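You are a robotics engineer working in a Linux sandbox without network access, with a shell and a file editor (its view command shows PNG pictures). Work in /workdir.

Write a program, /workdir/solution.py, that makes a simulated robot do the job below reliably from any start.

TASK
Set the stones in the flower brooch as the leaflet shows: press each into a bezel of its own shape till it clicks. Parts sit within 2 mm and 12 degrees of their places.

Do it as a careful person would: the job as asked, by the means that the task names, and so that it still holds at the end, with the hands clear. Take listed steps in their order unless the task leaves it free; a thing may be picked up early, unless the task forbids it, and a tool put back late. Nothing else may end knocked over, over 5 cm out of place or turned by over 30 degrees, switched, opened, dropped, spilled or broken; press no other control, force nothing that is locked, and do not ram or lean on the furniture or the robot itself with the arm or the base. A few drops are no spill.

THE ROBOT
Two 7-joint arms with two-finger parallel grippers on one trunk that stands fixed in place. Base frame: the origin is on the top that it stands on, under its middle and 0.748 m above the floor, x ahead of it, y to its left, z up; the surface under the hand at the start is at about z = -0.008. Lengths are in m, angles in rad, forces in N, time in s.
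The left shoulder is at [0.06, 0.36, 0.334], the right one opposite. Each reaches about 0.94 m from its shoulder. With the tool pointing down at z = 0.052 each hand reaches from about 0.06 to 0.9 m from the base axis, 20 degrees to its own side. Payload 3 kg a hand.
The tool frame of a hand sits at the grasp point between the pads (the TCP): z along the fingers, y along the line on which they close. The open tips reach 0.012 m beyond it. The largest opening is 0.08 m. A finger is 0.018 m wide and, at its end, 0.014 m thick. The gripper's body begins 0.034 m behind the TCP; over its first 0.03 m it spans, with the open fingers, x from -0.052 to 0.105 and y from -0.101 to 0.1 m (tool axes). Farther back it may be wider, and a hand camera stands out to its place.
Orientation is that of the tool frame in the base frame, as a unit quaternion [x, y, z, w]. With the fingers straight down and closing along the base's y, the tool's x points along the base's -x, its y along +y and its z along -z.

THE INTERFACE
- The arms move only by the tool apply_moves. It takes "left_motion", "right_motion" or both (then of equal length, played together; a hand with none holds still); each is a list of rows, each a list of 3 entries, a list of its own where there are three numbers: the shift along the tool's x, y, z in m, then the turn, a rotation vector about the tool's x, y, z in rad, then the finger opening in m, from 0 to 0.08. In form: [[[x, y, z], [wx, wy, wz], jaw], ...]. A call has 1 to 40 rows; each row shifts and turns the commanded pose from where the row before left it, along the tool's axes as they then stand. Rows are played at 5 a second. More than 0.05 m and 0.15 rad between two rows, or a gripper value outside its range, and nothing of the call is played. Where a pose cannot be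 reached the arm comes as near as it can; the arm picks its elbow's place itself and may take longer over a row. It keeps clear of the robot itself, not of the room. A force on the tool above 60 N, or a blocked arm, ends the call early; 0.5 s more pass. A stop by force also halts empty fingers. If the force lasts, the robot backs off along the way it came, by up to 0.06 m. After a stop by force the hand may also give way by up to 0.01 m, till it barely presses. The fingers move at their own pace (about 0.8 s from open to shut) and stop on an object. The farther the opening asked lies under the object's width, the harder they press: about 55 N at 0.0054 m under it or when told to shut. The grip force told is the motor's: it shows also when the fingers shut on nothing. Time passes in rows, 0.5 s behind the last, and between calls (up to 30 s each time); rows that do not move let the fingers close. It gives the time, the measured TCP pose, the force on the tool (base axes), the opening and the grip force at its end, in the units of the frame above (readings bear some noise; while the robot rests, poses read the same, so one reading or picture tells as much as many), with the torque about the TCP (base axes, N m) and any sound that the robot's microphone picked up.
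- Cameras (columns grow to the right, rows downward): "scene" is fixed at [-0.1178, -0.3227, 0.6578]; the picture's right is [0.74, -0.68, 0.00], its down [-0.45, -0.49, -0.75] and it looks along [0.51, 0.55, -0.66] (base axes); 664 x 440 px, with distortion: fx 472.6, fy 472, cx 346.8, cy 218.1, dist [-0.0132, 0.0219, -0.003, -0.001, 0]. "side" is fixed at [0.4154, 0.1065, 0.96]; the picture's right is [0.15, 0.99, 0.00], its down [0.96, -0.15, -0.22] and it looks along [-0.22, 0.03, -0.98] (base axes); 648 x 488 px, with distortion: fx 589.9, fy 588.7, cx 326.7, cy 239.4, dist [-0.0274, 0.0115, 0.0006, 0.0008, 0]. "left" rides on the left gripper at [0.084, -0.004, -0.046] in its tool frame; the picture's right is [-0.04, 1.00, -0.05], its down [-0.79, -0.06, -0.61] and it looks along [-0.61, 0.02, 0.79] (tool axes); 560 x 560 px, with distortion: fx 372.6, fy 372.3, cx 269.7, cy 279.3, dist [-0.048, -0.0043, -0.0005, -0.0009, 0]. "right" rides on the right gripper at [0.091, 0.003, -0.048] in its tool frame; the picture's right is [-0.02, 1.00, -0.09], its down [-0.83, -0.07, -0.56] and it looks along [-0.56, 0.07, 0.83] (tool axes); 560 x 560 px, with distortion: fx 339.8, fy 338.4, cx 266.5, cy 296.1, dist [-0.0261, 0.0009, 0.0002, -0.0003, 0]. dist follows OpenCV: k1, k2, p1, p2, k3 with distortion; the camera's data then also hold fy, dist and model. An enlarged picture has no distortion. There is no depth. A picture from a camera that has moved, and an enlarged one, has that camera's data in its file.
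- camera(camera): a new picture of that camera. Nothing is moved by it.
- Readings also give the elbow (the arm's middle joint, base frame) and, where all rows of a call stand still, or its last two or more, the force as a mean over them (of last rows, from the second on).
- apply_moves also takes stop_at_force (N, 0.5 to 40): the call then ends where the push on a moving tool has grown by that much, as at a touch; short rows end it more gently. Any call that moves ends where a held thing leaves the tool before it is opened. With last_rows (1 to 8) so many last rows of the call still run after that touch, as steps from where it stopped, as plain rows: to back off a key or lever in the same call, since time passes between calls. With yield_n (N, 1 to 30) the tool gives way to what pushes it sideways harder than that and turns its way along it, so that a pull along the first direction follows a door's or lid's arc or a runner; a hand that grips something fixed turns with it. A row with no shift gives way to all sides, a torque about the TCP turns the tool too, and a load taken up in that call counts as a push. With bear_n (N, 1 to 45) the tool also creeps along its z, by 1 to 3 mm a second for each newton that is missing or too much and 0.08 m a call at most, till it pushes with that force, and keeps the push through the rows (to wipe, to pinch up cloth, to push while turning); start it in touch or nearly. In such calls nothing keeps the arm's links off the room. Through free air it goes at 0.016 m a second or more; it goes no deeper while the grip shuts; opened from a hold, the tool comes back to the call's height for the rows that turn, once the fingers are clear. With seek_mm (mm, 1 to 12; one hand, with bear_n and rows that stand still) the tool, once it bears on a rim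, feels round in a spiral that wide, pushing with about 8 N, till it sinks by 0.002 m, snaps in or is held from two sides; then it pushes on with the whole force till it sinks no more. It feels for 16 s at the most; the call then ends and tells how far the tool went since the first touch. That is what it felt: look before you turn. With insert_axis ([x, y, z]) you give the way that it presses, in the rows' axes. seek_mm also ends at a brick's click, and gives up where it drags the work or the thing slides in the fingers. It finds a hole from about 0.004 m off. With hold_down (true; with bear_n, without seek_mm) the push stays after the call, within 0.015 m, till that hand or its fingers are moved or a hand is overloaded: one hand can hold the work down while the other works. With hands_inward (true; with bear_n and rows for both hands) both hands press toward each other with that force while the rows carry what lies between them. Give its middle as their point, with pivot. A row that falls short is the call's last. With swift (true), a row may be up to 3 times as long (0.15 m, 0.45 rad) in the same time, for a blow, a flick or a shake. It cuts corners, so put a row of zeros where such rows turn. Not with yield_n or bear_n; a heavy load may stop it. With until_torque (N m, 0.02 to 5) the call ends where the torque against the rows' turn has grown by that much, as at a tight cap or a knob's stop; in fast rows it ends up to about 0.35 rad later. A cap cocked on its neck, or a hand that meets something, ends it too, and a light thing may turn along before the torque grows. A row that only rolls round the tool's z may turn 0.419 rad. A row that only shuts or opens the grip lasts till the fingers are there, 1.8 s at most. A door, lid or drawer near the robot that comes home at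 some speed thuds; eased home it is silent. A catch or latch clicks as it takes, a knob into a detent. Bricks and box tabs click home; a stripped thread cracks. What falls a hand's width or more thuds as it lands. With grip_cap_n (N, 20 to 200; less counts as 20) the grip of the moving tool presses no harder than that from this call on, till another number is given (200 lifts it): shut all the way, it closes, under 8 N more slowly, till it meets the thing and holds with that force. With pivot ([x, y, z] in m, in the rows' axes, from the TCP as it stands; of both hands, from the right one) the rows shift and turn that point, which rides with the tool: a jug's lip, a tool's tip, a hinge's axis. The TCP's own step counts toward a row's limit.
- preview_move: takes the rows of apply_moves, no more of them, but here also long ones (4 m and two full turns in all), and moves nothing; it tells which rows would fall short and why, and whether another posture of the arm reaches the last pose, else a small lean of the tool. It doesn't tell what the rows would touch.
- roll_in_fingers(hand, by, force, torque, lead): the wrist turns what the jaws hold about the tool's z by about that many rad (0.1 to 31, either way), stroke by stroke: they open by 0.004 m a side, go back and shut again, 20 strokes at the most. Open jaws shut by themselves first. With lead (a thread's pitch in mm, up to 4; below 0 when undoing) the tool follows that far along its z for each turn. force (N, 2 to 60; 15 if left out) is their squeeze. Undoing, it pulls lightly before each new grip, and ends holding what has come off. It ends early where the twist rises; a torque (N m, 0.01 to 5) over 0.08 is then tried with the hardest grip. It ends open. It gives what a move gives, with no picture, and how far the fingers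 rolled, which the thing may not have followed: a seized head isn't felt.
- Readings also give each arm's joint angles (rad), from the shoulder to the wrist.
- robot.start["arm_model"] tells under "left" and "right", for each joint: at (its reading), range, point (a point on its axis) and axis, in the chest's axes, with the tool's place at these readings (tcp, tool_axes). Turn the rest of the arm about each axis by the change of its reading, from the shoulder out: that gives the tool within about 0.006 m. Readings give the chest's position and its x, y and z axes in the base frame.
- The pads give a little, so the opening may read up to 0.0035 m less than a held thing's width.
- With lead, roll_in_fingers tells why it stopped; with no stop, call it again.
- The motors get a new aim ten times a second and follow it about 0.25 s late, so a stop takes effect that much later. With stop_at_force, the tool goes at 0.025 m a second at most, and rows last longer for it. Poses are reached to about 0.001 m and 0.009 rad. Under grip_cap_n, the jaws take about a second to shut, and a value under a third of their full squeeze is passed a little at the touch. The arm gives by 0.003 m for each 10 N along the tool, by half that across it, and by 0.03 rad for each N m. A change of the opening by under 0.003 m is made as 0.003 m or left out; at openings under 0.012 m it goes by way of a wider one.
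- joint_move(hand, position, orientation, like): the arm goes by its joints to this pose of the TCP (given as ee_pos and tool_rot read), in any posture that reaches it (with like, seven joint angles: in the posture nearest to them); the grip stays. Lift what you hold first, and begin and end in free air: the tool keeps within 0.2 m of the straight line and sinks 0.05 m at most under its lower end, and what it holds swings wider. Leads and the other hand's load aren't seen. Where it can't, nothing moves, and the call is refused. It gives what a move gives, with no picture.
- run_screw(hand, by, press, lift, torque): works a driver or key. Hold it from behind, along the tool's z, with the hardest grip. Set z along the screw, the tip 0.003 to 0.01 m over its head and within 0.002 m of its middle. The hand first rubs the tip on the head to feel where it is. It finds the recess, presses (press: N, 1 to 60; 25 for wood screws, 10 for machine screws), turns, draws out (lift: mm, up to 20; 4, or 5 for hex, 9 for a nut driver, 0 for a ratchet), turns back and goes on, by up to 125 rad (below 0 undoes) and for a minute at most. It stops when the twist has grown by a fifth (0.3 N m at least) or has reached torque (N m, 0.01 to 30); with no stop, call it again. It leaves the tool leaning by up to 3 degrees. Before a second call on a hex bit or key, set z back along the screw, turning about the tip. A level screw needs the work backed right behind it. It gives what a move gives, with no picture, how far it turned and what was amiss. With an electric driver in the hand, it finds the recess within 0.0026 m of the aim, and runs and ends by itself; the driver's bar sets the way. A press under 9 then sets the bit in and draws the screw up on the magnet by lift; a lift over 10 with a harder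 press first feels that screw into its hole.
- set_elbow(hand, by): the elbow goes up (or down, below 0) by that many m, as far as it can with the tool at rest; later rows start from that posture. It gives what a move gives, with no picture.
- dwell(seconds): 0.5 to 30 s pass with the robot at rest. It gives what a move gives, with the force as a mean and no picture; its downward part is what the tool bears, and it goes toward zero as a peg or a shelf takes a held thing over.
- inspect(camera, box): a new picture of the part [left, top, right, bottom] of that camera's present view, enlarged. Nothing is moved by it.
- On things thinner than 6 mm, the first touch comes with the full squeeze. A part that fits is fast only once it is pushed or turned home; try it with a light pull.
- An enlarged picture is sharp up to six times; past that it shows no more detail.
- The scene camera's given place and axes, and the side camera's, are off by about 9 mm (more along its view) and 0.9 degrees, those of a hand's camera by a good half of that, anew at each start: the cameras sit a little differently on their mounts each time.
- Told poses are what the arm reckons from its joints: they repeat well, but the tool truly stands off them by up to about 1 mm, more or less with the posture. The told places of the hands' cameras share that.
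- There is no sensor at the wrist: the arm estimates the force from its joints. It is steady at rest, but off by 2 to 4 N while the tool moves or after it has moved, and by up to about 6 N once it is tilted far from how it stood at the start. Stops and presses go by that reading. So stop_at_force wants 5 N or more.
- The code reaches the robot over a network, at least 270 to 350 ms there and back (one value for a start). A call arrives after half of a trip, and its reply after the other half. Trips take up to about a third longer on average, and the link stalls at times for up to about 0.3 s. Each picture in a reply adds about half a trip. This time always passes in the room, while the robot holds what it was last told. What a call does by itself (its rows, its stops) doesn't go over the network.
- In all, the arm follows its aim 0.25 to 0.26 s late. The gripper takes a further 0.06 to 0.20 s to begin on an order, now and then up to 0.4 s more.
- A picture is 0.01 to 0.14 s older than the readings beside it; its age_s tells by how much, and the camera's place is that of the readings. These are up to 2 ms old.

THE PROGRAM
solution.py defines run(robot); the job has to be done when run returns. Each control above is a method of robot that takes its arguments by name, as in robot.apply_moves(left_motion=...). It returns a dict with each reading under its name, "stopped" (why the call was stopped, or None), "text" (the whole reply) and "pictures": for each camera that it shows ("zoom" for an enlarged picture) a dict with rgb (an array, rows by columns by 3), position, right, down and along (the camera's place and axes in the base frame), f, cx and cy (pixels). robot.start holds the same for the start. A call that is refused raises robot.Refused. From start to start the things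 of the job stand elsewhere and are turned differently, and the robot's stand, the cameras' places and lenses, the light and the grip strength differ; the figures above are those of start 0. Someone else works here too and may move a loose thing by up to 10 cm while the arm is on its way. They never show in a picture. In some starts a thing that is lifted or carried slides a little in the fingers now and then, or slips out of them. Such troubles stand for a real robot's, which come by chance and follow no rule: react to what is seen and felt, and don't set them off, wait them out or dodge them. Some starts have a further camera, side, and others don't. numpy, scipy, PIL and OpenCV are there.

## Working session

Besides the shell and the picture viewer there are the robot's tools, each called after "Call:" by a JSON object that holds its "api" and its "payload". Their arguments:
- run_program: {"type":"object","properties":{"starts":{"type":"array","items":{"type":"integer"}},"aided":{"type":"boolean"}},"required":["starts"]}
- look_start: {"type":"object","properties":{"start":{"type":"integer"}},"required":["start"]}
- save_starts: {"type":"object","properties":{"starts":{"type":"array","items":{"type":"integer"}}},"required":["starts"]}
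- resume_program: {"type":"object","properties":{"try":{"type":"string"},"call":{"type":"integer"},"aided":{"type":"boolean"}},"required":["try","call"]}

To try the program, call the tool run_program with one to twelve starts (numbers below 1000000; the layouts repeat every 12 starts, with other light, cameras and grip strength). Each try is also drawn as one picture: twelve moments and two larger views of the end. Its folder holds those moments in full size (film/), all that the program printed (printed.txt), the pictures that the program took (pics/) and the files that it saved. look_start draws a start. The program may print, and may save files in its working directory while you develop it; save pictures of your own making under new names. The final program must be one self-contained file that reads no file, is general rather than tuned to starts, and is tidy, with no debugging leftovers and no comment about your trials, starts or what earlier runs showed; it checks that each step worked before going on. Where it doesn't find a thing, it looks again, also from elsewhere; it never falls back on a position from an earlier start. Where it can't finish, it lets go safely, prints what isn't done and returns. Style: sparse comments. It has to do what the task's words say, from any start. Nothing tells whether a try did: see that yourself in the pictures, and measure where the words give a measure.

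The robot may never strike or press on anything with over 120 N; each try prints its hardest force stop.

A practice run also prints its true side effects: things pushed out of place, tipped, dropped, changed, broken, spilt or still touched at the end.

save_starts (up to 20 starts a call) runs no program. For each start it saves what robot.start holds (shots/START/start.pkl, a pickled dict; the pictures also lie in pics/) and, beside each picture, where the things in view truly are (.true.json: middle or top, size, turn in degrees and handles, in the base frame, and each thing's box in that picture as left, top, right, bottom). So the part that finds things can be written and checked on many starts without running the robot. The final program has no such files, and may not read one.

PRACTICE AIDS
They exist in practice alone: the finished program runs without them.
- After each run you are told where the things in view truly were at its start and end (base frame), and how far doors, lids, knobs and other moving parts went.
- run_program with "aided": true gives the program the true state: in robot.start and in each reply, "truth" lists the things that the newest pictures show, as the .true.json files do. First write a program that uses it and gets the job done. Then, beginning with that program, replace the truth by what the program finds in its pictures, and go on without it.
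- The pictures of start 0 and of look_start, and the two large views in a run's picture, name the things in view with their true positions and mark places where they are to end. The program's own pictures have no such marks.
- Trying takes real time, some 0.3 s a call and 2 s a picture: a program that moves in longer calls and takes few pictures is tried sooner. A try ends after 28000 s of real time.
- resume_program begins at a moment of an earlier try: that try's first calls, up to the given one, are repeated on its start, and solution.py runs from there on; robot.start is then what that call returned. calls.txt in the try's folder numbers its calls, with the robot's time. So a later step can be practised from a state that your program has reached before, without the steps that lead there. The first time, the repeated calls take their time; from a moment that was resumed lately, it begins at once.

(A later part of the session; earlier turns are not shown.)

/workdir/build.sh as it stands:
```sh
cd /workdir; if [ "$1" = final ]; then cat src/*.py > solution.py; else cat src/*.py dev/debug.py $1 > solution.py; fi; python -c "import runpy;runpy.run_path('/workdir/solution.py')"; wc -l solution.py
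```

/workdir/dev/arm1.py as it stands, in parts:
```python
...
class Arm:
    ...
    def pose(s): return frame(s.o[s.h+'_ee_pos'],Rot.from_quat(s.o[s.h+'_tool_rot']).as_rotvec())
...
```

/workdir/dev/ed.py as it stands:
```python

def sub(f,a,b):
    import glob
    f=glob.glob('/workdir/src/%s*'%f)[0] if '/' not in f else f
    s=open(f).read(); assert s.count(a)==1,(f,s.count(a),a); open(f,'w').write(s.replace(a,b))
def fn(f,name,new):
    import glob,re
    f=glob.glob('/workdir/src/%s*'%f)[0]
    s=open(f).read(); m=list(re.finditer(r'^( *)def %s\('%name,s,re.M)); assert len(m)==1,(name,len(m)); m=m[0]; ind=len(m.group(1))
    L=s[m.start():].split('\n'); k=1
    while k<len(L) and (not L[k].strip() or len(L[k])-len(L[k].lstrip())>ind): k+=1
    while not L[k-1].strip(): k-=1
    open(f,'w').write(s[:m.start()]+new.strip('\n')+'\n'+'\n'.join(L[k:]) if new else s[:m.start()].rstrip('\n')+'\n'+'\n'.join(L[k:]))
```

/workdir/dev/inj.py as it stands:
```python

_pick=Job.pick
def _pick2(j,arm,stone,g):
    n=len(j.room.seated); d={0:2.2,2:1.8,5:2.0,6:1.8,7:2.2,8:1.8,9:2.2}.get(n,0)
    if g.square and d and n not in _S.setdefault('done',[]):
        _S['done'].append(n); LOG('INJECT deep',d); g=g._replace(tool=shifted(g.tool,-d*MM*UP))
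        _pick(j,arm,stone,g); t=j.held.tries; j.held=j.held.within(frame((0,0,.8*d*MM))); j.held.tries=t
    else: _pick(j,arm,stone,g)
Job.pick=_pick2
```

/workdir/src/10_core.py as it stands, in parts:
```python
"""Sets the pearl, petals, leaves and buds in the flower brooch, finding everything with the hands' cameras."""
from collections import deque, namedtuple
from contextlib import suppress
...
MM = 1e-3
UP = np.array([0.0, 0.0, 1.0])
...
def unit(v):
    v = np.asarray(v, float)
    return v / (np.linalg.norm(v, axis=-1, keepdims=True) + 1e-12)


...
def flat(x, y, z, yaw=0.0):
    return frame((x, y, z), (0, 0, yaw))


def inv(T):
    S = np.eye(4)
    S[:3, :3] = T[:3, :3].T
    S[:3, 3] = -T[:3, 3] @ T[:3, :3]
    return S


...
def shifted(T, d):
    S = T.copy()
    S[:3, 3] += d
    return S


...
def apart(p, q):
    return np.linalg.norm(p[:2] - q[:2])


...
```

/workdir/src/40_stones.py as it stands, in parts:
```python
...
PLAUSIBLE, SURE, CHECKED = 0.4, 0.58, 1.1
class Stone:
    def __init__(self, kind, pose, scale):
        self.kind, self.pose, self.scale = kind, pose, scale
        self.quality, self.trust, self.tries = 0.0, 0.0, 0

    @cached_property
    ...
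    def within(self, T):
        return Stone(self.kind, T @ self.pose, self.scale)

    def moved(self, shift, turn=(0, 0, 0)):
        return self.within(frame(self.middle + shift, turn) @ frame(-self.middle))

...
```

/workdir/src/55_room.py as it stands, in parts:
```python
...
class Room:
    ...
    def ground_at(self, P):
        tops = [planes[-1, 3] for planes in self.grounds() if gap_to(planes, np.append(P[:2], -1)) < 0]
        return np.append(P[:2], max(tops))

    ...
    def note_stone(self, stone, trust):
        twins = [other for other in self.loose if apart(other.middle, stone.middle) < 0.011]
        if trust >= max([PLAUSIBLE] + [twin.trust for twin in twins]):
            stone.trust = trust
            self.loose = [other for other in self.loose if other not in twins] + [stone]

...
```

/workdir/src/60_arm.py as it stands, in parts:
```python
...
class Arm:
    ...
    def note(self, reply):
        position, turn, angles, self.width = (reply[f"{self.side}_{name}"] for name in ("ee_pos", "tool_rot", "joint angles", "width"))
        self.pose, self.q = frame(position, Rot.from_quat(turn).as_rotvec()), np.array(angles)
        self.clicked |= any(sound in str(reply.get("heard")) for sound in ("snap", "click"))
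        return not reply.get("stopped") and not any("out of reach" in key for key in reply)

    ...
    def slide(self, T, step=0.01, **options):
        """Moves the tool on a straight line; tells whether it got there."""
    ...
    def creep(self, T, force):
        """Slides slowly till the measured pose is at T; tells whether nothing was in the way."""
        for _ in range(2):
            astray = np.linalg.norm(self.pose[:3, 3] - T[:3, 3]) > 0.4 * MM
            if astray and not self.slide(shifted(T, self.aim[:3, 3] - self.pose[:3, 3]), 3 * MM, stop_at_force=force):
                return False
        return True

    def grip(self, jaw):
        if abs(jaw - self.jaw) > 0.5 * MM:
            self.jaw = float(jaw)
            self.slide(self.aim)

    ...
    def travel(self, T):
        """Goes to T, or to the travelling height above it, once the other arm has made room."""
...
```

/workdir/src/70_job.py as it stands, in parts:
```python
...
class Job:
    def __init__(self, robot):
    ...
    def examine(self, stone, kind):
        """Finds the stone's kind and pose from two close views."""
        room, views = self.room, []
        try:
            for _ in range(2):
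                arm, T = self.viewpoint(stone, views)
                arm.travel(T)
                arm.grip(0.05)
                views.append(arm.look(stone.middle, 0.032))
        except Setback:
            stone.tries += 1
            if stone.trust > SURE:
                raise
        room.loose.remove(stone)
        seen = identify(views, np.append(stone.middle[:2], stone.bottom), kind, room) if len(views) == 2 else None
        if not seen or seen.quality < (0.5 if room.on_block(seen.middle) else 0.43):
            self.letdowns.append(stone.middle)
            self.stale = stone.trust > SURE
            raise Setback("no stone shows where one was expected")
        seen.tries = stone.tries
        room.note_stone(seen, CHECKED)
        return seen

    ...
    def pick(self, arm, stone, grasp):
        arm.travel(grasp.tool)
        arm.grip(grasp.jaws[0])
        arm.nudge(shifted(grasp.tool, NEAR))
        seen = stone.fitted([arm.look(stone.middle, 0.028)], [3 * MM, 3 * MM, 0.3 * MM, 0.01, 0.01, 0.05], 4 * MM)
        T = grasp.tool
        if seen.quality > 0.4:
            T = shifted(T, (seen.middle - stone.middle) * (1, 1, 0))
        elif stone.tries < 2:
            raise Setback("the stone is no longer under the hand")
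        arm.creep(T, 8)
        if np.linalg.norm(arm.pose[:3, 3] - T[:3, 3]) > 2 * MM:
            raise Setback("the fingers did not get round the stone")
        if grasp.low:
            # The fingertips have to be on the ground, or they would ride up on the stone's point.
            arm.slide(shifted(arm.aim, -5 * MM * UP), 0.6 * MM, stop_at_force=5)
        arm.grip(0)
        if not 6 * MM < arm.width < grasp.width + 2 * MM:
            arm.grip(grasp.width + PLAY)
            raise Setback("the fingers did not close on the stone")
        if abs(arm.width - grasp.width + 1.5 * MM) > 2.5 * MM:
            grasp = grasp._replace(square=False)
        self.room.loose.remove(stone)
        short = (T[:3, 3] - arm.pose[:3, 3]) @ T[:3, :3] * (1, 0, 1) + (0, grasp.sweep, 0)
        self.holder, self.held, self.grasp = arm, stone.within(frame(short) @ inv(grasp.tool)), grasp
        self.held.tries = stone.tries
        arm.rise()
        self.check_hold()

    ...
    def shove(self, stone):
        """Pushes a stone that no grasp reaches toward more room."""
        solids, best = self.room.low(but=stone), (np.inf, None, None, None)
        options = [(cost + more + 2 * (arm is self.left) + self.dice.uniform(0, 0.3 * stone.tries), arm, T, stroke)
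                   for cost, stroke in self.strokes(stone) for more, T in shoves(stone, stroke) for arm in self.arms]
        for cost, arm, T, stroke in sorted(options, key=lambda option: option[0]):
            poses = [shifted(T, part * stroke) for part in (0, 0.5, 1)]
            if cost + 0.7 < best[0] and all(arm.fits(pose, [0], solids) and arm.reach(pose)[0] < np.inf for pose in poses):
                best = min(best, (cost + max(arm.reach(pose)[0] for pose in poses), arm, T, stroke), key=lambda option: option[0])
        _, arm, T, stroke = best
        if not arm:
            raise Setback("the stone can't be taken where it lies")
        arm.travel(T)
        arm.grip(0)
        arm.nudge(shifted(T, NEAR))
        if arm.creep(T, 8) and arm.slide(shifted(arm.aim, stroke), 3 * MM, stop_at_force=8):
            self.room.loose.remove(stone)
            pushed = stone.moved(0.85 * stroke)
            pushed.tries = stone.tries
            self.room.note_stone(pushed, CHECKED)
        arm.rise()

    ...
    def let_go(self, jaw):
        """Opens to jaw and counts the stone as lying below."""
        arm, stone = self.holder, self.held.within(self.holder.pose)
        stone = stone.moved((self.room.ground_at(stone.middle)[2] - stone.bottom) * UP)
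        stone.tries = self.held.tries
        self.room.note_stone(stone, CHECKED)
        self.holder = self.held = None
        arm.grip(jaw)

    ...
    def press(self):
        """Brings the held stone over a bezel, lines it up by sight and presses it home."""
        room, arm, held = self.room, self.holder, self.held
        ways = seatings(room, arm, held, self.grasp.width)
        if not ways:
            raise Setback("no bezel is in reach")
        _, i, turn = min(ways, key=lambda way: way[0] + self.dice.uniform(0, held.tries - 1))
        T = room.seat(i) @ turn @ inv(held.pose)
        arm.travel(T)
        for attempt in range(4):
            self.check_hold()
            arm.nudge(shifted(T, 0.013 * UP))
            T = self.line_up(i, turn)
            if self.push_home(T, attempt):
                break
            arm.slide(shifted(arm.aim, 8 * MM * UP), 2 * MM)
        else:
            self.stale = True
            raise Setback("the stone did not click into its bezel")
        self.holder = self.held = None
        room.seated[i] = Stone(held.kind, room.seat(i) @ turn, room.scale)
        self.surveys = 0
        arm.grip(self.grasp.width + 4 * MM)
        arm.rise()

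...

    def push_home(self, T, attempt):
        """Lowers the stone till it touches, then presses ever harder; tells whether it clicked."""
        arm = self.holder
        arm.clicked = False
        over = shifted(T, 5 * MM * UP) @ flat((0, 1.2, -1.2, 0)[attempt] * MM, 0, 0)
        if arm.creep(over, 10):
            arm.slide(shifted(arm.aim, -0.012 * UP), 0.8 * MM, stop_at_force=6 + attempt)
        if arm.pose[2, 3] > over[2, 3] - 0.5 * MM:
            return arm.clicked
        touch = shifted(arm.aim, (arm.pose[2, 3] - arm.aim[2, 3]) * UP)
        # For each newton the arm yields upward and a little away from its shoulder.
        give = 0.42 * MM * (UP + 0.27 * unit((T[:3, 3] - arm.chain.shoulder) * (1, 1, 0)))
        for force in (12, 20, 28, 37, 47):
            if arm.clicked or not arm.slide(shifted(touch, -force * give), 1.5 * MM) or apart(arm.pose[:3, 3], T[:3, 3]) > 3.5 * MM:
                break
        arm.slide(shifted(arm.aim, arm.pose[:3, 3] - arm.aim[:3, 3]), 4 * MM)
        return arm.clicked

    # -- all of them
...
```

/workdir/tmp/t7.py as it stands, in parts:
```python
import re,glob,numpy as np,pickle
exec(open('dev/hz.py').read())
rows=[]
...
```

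```bash
cd /workdir && cat > tmp/e.py <<'EOF'
exec(open('dev/ed.py').read())
sub('10','from collections import deque','import re\nfrom collections import deque')
sub('60','''        self.clicked |= any(sound in str(reply.get("heard")) for sound in ("snap", "click"))
''','''        for sound in re.findall("snap|click|pop", str(reply.get("heard"))):
            self.clicked = sound != "pop"
''')
sub('60','''    def grip(self, jaw):''','''    def bear_down(self, T):
        """From a touch over T, presses ever harder till there is a click, and eases off."""
        touch = shifted(self.aim, (self.pose[2, 3] - self.aim[2, 3]) * UP)
        # For each newton the arm yields upward and a little away from its shoulder.
        give = 0.42 * MM * (UP + 0.27 * unit((T[:3, 3] - self.chain.shoulder) * (1, 1, 0)))
        for force in (12, 20, 28, 37, 47):
            if self.clicked or not self.slide(shifted(touch, -force * give), 1.5 * MM) or apart(self.pose[:3, 3], T[:3, 3]) > 3.5 * MM:
                break
        self.slide(shifted(self.aim, self.pose[:3, 3] - self.aim[:3, 3]), 4 * MM)

    def grip(self, jaw):''')
fn('70','push_home','''    def push_home(self, T, attempt):
        """Lowers the stone till it touches and presses it in; tells whether it clicked."""
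        arm = self.holder
        over = shifted(T, 5 * MM * UP) @ flat((0, 1.2, -1.2, 0)[attempt] * MM, 0, 0)
        if arm.creep(over, 10):
            arm.slide(shifted(arm.aim, -0.012 * UP), 0.8 * MM, stop_at_force=6 + attempt)
        if arm.pose[2, 3] < over[2, 3] - 0.5 * MM:
            arm.bear_down(T)
        if not arm.clicked and arm.pose[2, 3] < T[2, 3] + 2.2 * MM:
            # The stone is inside the bezel, but the fingertips may be standing on its rim: take the stone higher up.
            stone = self.held.within(arm.pose)
            arm.grip(self.grasp.width + 4 * MM)
            arm.creep(shifted(arm.aim, 2 * MM * UP), 10)
            arm.grip(0)
            self.held = stone.within(inv(arm.pose))
            arm.bear_down(T)
        return arm.clicked
''')
sub('70','''        arm.travel(T)
        for attempt in range(4):''','''        arm.travel(T)
        arm.clicked = False
        for attempt in range(4):''')
sub('40','''    def __init__(self, kind, pose, scale):
        self.kind, self.pose, self.scale = kind, pose, scale
        self.quality, self.trust, self.tries = 0.0, 0.0, 0
''','''    def __init__(self, kind, pose, scale, tries=0):
        self.kind, self.pose, self.scale, self.tries = kind, pose, scale, tries
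        self.quality = self.trust = 0.0
''')
sub('40','return Stone(self.kind, T @ self.pose, self.scale)','return Stone(self.kind, T @ self.pose, self.scale, self.tries)')
sub('70','        self.held.tries = stone.tries\n','')
sub('70','''            pushed = stone.moved(0.85 * stroke)
            pushed.tries = stone.tries
            self.room.note_stone(pushed, CHECKED)
''','''            self.room.note_stone(stone.moved(0.85 * stroke), CHECKED)
''')
sub('70','''        stone = stone.moved((self.room.ground_at(stone.middle)[2] - stone.bottom) * UP)
        stone.tries = self.held.tries
        self.room.note_stone(stone, CHECKED)
''','''        self.room.note_stone(stone.moved((self.room.ground_at(stone.middle)[2] - stone.bottom) * UP), CHECKED)
''')
EOF
python tmp/e.py; sed -n '/def push_home/,/def candidate/p' src/70_job.py; sh build.sh dev/inj.py
```

```text
    def push_home(self, T, attempt):
        """Lowers the stone till it touches and presses it in; tells whether it clicked."""
        arm = self.holder
        over = shifted(T, 5 * MM * UP) @ flat((0, 1.2, -1.2, 0)[attempt] * MM, 0, 0)
        if arm.creep(over, 10):
            arm.slide(shifted(arm.aim, -0.012 * UP), 0.8 * MM, stop_at_force=6 + attempt)
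        if arm.pose[2, 3] < over[2, 3] - 0.5 * MM:
            arm.bear_down(T)
        if not arm.clicked and arm.pose[2, 3] < T[2, 3] + 2.2 * MM:
            # The stone is inside the bezel, but the fingertips may be standing on its rim: take the stone higher up.
            stone = self.held.within(arm.pose)
            arm.grip(self.grasp.width + 4 * MM)
            arm.creep(shifted(arm.aim, 2 * MM * UP), 10)
            arm.grip(0)
            self.held = stone.within(inv(arm.pose))
            arm.bear_down(T)
        return arm.clicked

    # -- all of them

    def candidate(self, kind):
1836 solution.py
```

Call:
{"api": "run_program", "payload": {"starts": [82,14,179], "aided": true}}

```text
start 82: the program ran to its end; ended at 717 s after 469 calls; force stops 0; side effects: none; picture: runs/035_start82/film.png
truly, at the start (base frame, m): blue petal stone middle [0.28, 0.397, 0.01], turned 148.0 degrees; blue petal stone middle [0.392, 0.561, -0.002], turned -68.0 degrees; blue petal stone middle [0.344, 0.147, 0.01], turned -32.0 degrees; blue petal stone middle [0.459, 0.334, 0.01], turned 103.0 degrees; blue petal stone middle [0.263, 0.235, 0.01], turned 91.0 degrees; green leaf stone middle [0.405, 0.471, 0.01], turned 75.0 degrees; green leaf stone middle [0.182, 0.158, -0.002], turned 109.0 degrees; pink bud stone middle [0.381, 0.395, 0.01], turned 159.0 degrees; pink bud stone middle [0.484, 0.188, -0.002], turned 3.0 degrees; brooch pearl middle [0.273, 0.334, 0.011], turned -177.0 degrees; leaflet middle [0.569, -0.153, 0.129], turned -108.0 degrees; pink tiara crystal middle [0.376, 0.051, 0.01], turned -62.0 degrees; leaflet middle [0.706, 0.336, 0.129], turned -102.0 degrees; green tiara crystal middle [0.366, 0.002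, 0.01], turned -82.0 degrees; round tiara pearl middle [0.321, 0.011, 0.011], turned -102.0 degrees; round tiara pearl middle [0.287, 0.066, 0.011], turned -102.0 degrees
truly, at the end (base frame, m): blue petal stone middle [0.324, 0.339, 0.026], turned -33.0 degrees; blue petal stone middle [0.369, 0.327, 0.026], turned -178.0 degrees; blue petal stone middle [0.326, 0.31, 0.026], turned 39.0 degrees; blue petal stone middle [0.351, 0.349, 0.026], turned -105.0 degrees; blue petal stone middle [0.353, 0.303, 0.026], turned 111.0 degrees; green leaf stone middle [0.315, 0.279, 0.026], turned 24.0 degrees; green leaf stone middle [0.347, 0.27, 0.026], turned 126.0 degrees; pink bud stone middle [0.313, 0.254, 0.026], turned -165.0 degrees; pink bud stone middle [0.337, 0.248, 0.026], turned 48.0 degrees; brooch pearl middle [0.345, 0.326, 0.027], turned 168.0 degrees; leaflet middle [0.569, -0.153, 0.129], turned -108.0 degrees; large blue tiara crystal middle [0.318, -0.236, 0.011], turned -42.0 degrees
('all stones are set',) prints 2 views 107 cpu 65

start 14: the program ran to its end; ended at 633 s after 422 calls; force stops 0; side effects: none; picture: runs/035_start14/film.png
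truly, at the start (base frame, m): blue petal stone middle [0.23, 0.081, 0.012], turned 5.0 degrees; blue petal stone middle [0.365, 0.25, 0.012], turned -140.0 degrees; blue petal stone middle [0.396, 0.046, 0.012], turned 40.0 degrees; blue petal stone middle [0.173, 0.034, 0.0], turned 23.0 degrees; blue petal stone middle [0.403, 0.24, 0.012], turned 159.0 degrees; green leaf stone middle [0.078, 0.103, 0.0], turned -107.0 degrees; green leaf stone middle [0.37, 0.164, 0.012], turned -169.0 degrees; pink bud stone middle [0.065, 0.209, 0.0], turned 35.0 degrees; pink bud stone middle [0.163, 0.188, 0.0], turned -154.0 degrees; brooch pearl middle [0.33, 0.387, 0.001], turned 2.0 degrees; leaflet middle [0.632, 0.162, 0.125], turned -85.0 degrees; leaflet middle [0.656, -0.285, 0.125], turned -78.0 degrees; purple cloth middle [0.433, 0.727, 0.018], its own corners [[0.423, 0.737, -0.005], [0.403, 0.629, 0.007], [0.395, 0.681, 0.051], [0.497, 0.846, -0.005]], 26% lying open; pink tiara crystal middle [0.393, -0.138, 0.011], turned -38.0 degrees; green tiara crystal middle [0.403, -0.184, 0.011], turned -58.0 degrees
truly, at the end (base frame, m): blue petal stone middle [0.269, 0.148, 0.028], turned -15.0 degrees; blue petal stone middle [0.316, 0.151, 0.028], turned -158.0 degrees; blue petal stone middle [0.28, 0.121, 0.028], turned 61.0 degrees; blue petal stone middle [0.291, 0.167, 0.028], turned -86.0 degrees; blue petal stone middle [0.309, 0.123, 0.028], turned 130.0 degrees; green leaf stone middle [0.28, 0.087, 0.028], turned -137.0 degrees; green leaf stone middle [0.314, 0.089, 0.028], turned 145.0 degrees; pink bud stone middle [0.286, 0.063, 0.028], turned 34.0 degrees; pink bud stone middle [0.311, 0.065, 0.028], turned -174.0 degrees; brooch pearl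 middle [0.293, 0.142, 0.029], turned 6.0 degrees; leaflet middle [0.656, -0.285, 0.125], turned -78.0 degrees; purple cloth middle [0.433, 0.727, 0.018], its own corners [[0.423, 0.737, -0.005], [0.403, 0.629, 0.007], [0.395, 0.681, 0.051], [0.497, 0.846, -0.005]], 26% lying open; green tiara crystal middle [0.403, -0.184, 0.011], turned -58.0 degrees; round tiara pearl middle [0.361, -0.194, 0.012], turned -78.0 degrees; pink tiara crystal middle [0.393, -0.138, 0.011], turned -38.0 degrees; blue project board middle [0.367, -0.312, 0.004], turned -78.0 degrees
('all stones are set',) prints 3 views 110 cpu 66

start 179: the program ran to its end; ended at 935 s after 591 calls; force stops 0; side effects: none; picture: runs/035_start179/film.png
truly, at the start (base frame, m): blue petal stone middle [0.303, -0.044, 0.015], turned -75.0 degrees; blue petal stone middle [0.07, 0.053, 0.002], turned -15.0 degrees; blue petal stone middle [0.367, -0.06, 0.015], turned 85.0 degrees; blue petal stone middle [0.284, 0.241, 0.015], turned 29.0 degrees; blue petal stone middle [0.113, 0.191, 0.002], turned -73.0 degrees; green leaf stone middle [0.229, -0.11, 0.015], turned 178.0 degrees; green leaf stone middle [0.338, 0.11, 0.015], turned 50.0 degrees; pink bud stone middle [0.345, 0.083, 0.015], turned 87.0 degrees; pink bud stone middle [0.218, 0.222, 0.015], turned -105.0 degrees; brooch pearl middle [0.303, 0.327, 0.003], turned -127.0 degrees; leaflet middle [0.525, 0.229, 0.129], turned -87.0 degrees; leaflet middle [0.682, -0.258, 0.129], turned -77.0 degrees; pink tiara crystal middle [0.405, -0.166, 0.012], turned -32.0 degrees; green tiara crystal middle [0.42, -0.211, 0.012], turned -52.0 degrees; round tiara pearl middle [0.378, -0.226, 0.013], turned -72.0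 degrees; round tiara pearl middle [0.323, -0.196, 0.013], turned -72.0 degrees
truly, at the end (base frame, m): blue petal stone middle [0.233, 0.131, 0.032], turned -78.0 degrees; blue petal stone middle [0.227, 0.08, 0.032], turned 66.0 degrees; blue petal stone middle [0.259, 0.086, 0.032], turned 137.0 degrees; blue petal stone middle [0.211, 0.108, 0.032], turned -6.0 degrees; blue petal stone middle [0.262, 0.118, 0.032], turned -151.0 degrees; green leaf stone middle [0.269, 0.05, 0.032], turned 152.0 degrees; green leaf stone middle [0.232, 0.043, 0.032], turned 51.0 degrees; pink bud stone middle [0.27, 0.023, 0.032], turned 72.0 degrees; pink bud stone middle [0.242, 0.017, 0.032], turned -138.0 degrees; brooch pearl middle [0.238, 0.105, 0.034], turned -121.0 degrees; leaflet middle [0.682, -0.258, 0.129], turned -77.0 degrees; purple cloth middle [0.292, 0.721, 0.019], its own corners [[0.28, 0.73, -0.003], [0.276, 0.62, 0.008], [0.261, 0.67, 0.052], [0.337, 0.849, -0.003]], 26% lying open; green tiara crystal middle [0.42, -0.211, 0.012], turned -52.0 degrees; round tiara pearl middle [0.378, -0.226, 0.013], turned -72.0 degrees; pink tiara crystal middle [0.405, -0.166, 0.012], turned -32.0 degrees; green tiara crystal middle [0.332, -0.24, 0.012], turned -32.0 degrees
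('all stones are set',) prints 3 views 193 cpu 150
```

```bash
cd /workdir && for r in runs/035_*; do echo "== $r injected $(grep -c INJECT $r/log.txt)"; grep -E "PUSH|PRINT|  !" $r/log.txt | sed 's/  */ /g; s/\[ /[/g' | awk '!/PUSH True/ || length>260' | sed 's/^\(.\{16\}\).*\]!/\1../' | cut -c1-420; done
```

```text
== runs/035_start14 injected 7
 321 PRINT petal: the stone has shifted in the fingers
 421 PUSH True [.. [1 -3 11][-0.1 0.1 0.6] [0 -2 17][-0.1 0.1 0.6] [0 -4 27][-0.1 0.1 0.5] [1 -4 34][-0.2 0.2 0.5] [-2 -6 46][-0.2 0.2 0.4] [1 -3 2][-0.3 0.4 0.9] [1 -1 -2][-0.3 0.3 0.9] [0 -1 -2][-0.3 0.4 1.7] [0 -1 -2][-0.4 0.4 1.5] [1 -1 -2][-0.3 0.4 1.5] [0 -3 11][-0.3 0.5 1.3] [-1 -2 16][-0.3 -0.1 0.8] snap [1 0 -2][-0.3 -0.1 0.8]
 451 PRINT leaf: the stone has shifted in the fingers
 632 PRINT all stones are set
== runs/035_start179 injected 7
 134 PRINT pearl: no stone shows where one was expected
 632 ! right F-stop None F [-0.4 0.4 0. ] at [117.3 163.1 8.3] w 0.0305
 672 PRINT petal: no bezel is in reach
 767 PUSH True [.. [-1 0 13][-0. 0.7 0.9] [-2 0 18][-0. 0.5 0. ] snap [-6 -1 9][0.9 0.6 1.5] pop [0 1 1][0.8 0.5 0.3] [1 1 0][-0.2 0.5 1.3] [0 1 -1][-0.2 0.4 2.2] [0 1 0][-0.3 0.4 2.1] [-1 -1 12][-0.1 0.7 1.9] [-2 -1 17][-0.5 0.7 0.9] snap [-2 0 0][-0.1 0.8 0.9]
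 827 PUSH True [.. [1 2 12][-0.1 0.3 1.2] [0 1 20][-0.1 0.3 1.1] [1 1 28][-0.2 0.3 1.1] [-2 1 39][-0.2 0.4 1. ] [-1 2 50][-0.2 0.4 1. ] [1 1 3][-0. 0.3 1.2] [1 0 2][0.2 -0.1 1.2] snap [1 0 -1][-0.2 0.9 2.3] [0 1 -1][-0.1 0.9 3.3] [0 1 -1][-0.2 1. 3.1] [0 1 -1][-0.2 1. 3.1]
 928 PUSH True [.. [0 -2 12][0.1 0.2 1.1] [-1 -1 18][-0.2 -0.3 0.5] [0 -2 28][-0.2 -0.3 0.5] [-1 -4 36][-0.2 -0.2 0.4] [0 -3 48][-0.2 -0.1 0.3] [1 1 2][-0.8 0.4 0.5] [0 1 -1][-0.7 0.4 -0.8] snap [0 0 -1][-0.7 0.3 3.1] [-1 0 0][-0.8 0.4 1.7] [-1 0 -1][-0.4 -0.6 1.9] [1 0 0][-1.5 0.4 1.7]
 935 PRINT all stones are set
== runs/035_start82 injected 7
 200 PRINT petal: the stone has shifted in the fingers
 479 PUSH True [.. [-1 0 9][0.3 -0. 0.4] [-1 0 14][0.3 -0. 0.3] [-2 0 21][0.3 -0. 0.3] [-2 0 26][0.3 -0. 0.3] [0 0 34][0.3 -0. 0.3] [-1 1 1][0.1 -0.1 0.4] [0 1 1][0.2 -0.1 0.4] [0 1 0][-0.1 -0.1 1.8] [0 0 0][0.4 0.8 2.9] [0 0 0][0.4 0.8 2.7] [-2 0 8][0.2 0.3 2.5] [-1 0 14][0.2 0.4 2.4] [-1 0 18][0.1 0.3 1.6] snap [0 0 0][0. 0.1 1.6]
 574 PUSH True [.. [1 0 9][0.1 -0.3 1.4] [2 2 14][0. -0.2 1.3] [0 -1 20][0. -0.2 1.2] [0 -2 27][0. -0.2 1.2] [2 0 33][0. -0.2 1.2] [2 1 3][-0.3 -0.4 1.5] [1 1 2][-0.6 -0.7 1.1] [0 1 0][-0.3 -0.6 2.5] [0 0 0][0.6 0.6 3.9] [0 0 0][0.5 0.6 3.7] [1 0 7][0.5 0.7 3.5] [1 1 12][0.6 0.6 3.5] [-1 -2 19][0.6 0.4 2.4] snap [2 2 0][0.4 0.2 2.4]
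 657 PUSH True [.. [0 -2 10][-0.6 0.3 0.6] [0 -2 15][-0.6 0.3 0.5] [1 -3 20][-0.6 0.2 -0.2] [-1 -4 27][-0.6 0.2 -0.3] [-1 -6 34][-0.6 0.2 -0.3] [0 -1 3][-0.4 0.4 -0.1] [1 0 3][-0.3 0.5 -0.1] snap [1 1 -1][-1. -0.7 0.5] [1 0 -1][-1.3 1. 2. ] [1 1 -1][-1. 1.1 3. ] [1 1 -1][-1. 1.1 3. ]
 710 PUSH True [.. [1 -1 9][-0. -0.3 1.4] [1 -2 14][-0. -0.3 1.4] [1 1 20][-0. -0.3 1.4] [1 1 26][-0. -0.3 1.4] [0 -2 35][-0. -0.3 1.4] [2 3 0][-0.7 -0.8 1.6] [0 1 1][-0.8 -0.9 1.3] [0 1 0][-0.1 -0. 3.3] [0 1 -1][-0.1 -0. 3.2] [0 2 8][-0. -0.3 3. ] [2 1 13][-0.1 -0.5 2.8] [1 3 17][-0.1 -0.5 2.1] snap [2 4 -1][-0.8 -1.2 2.4]
 717 PRINT all stones are set
```

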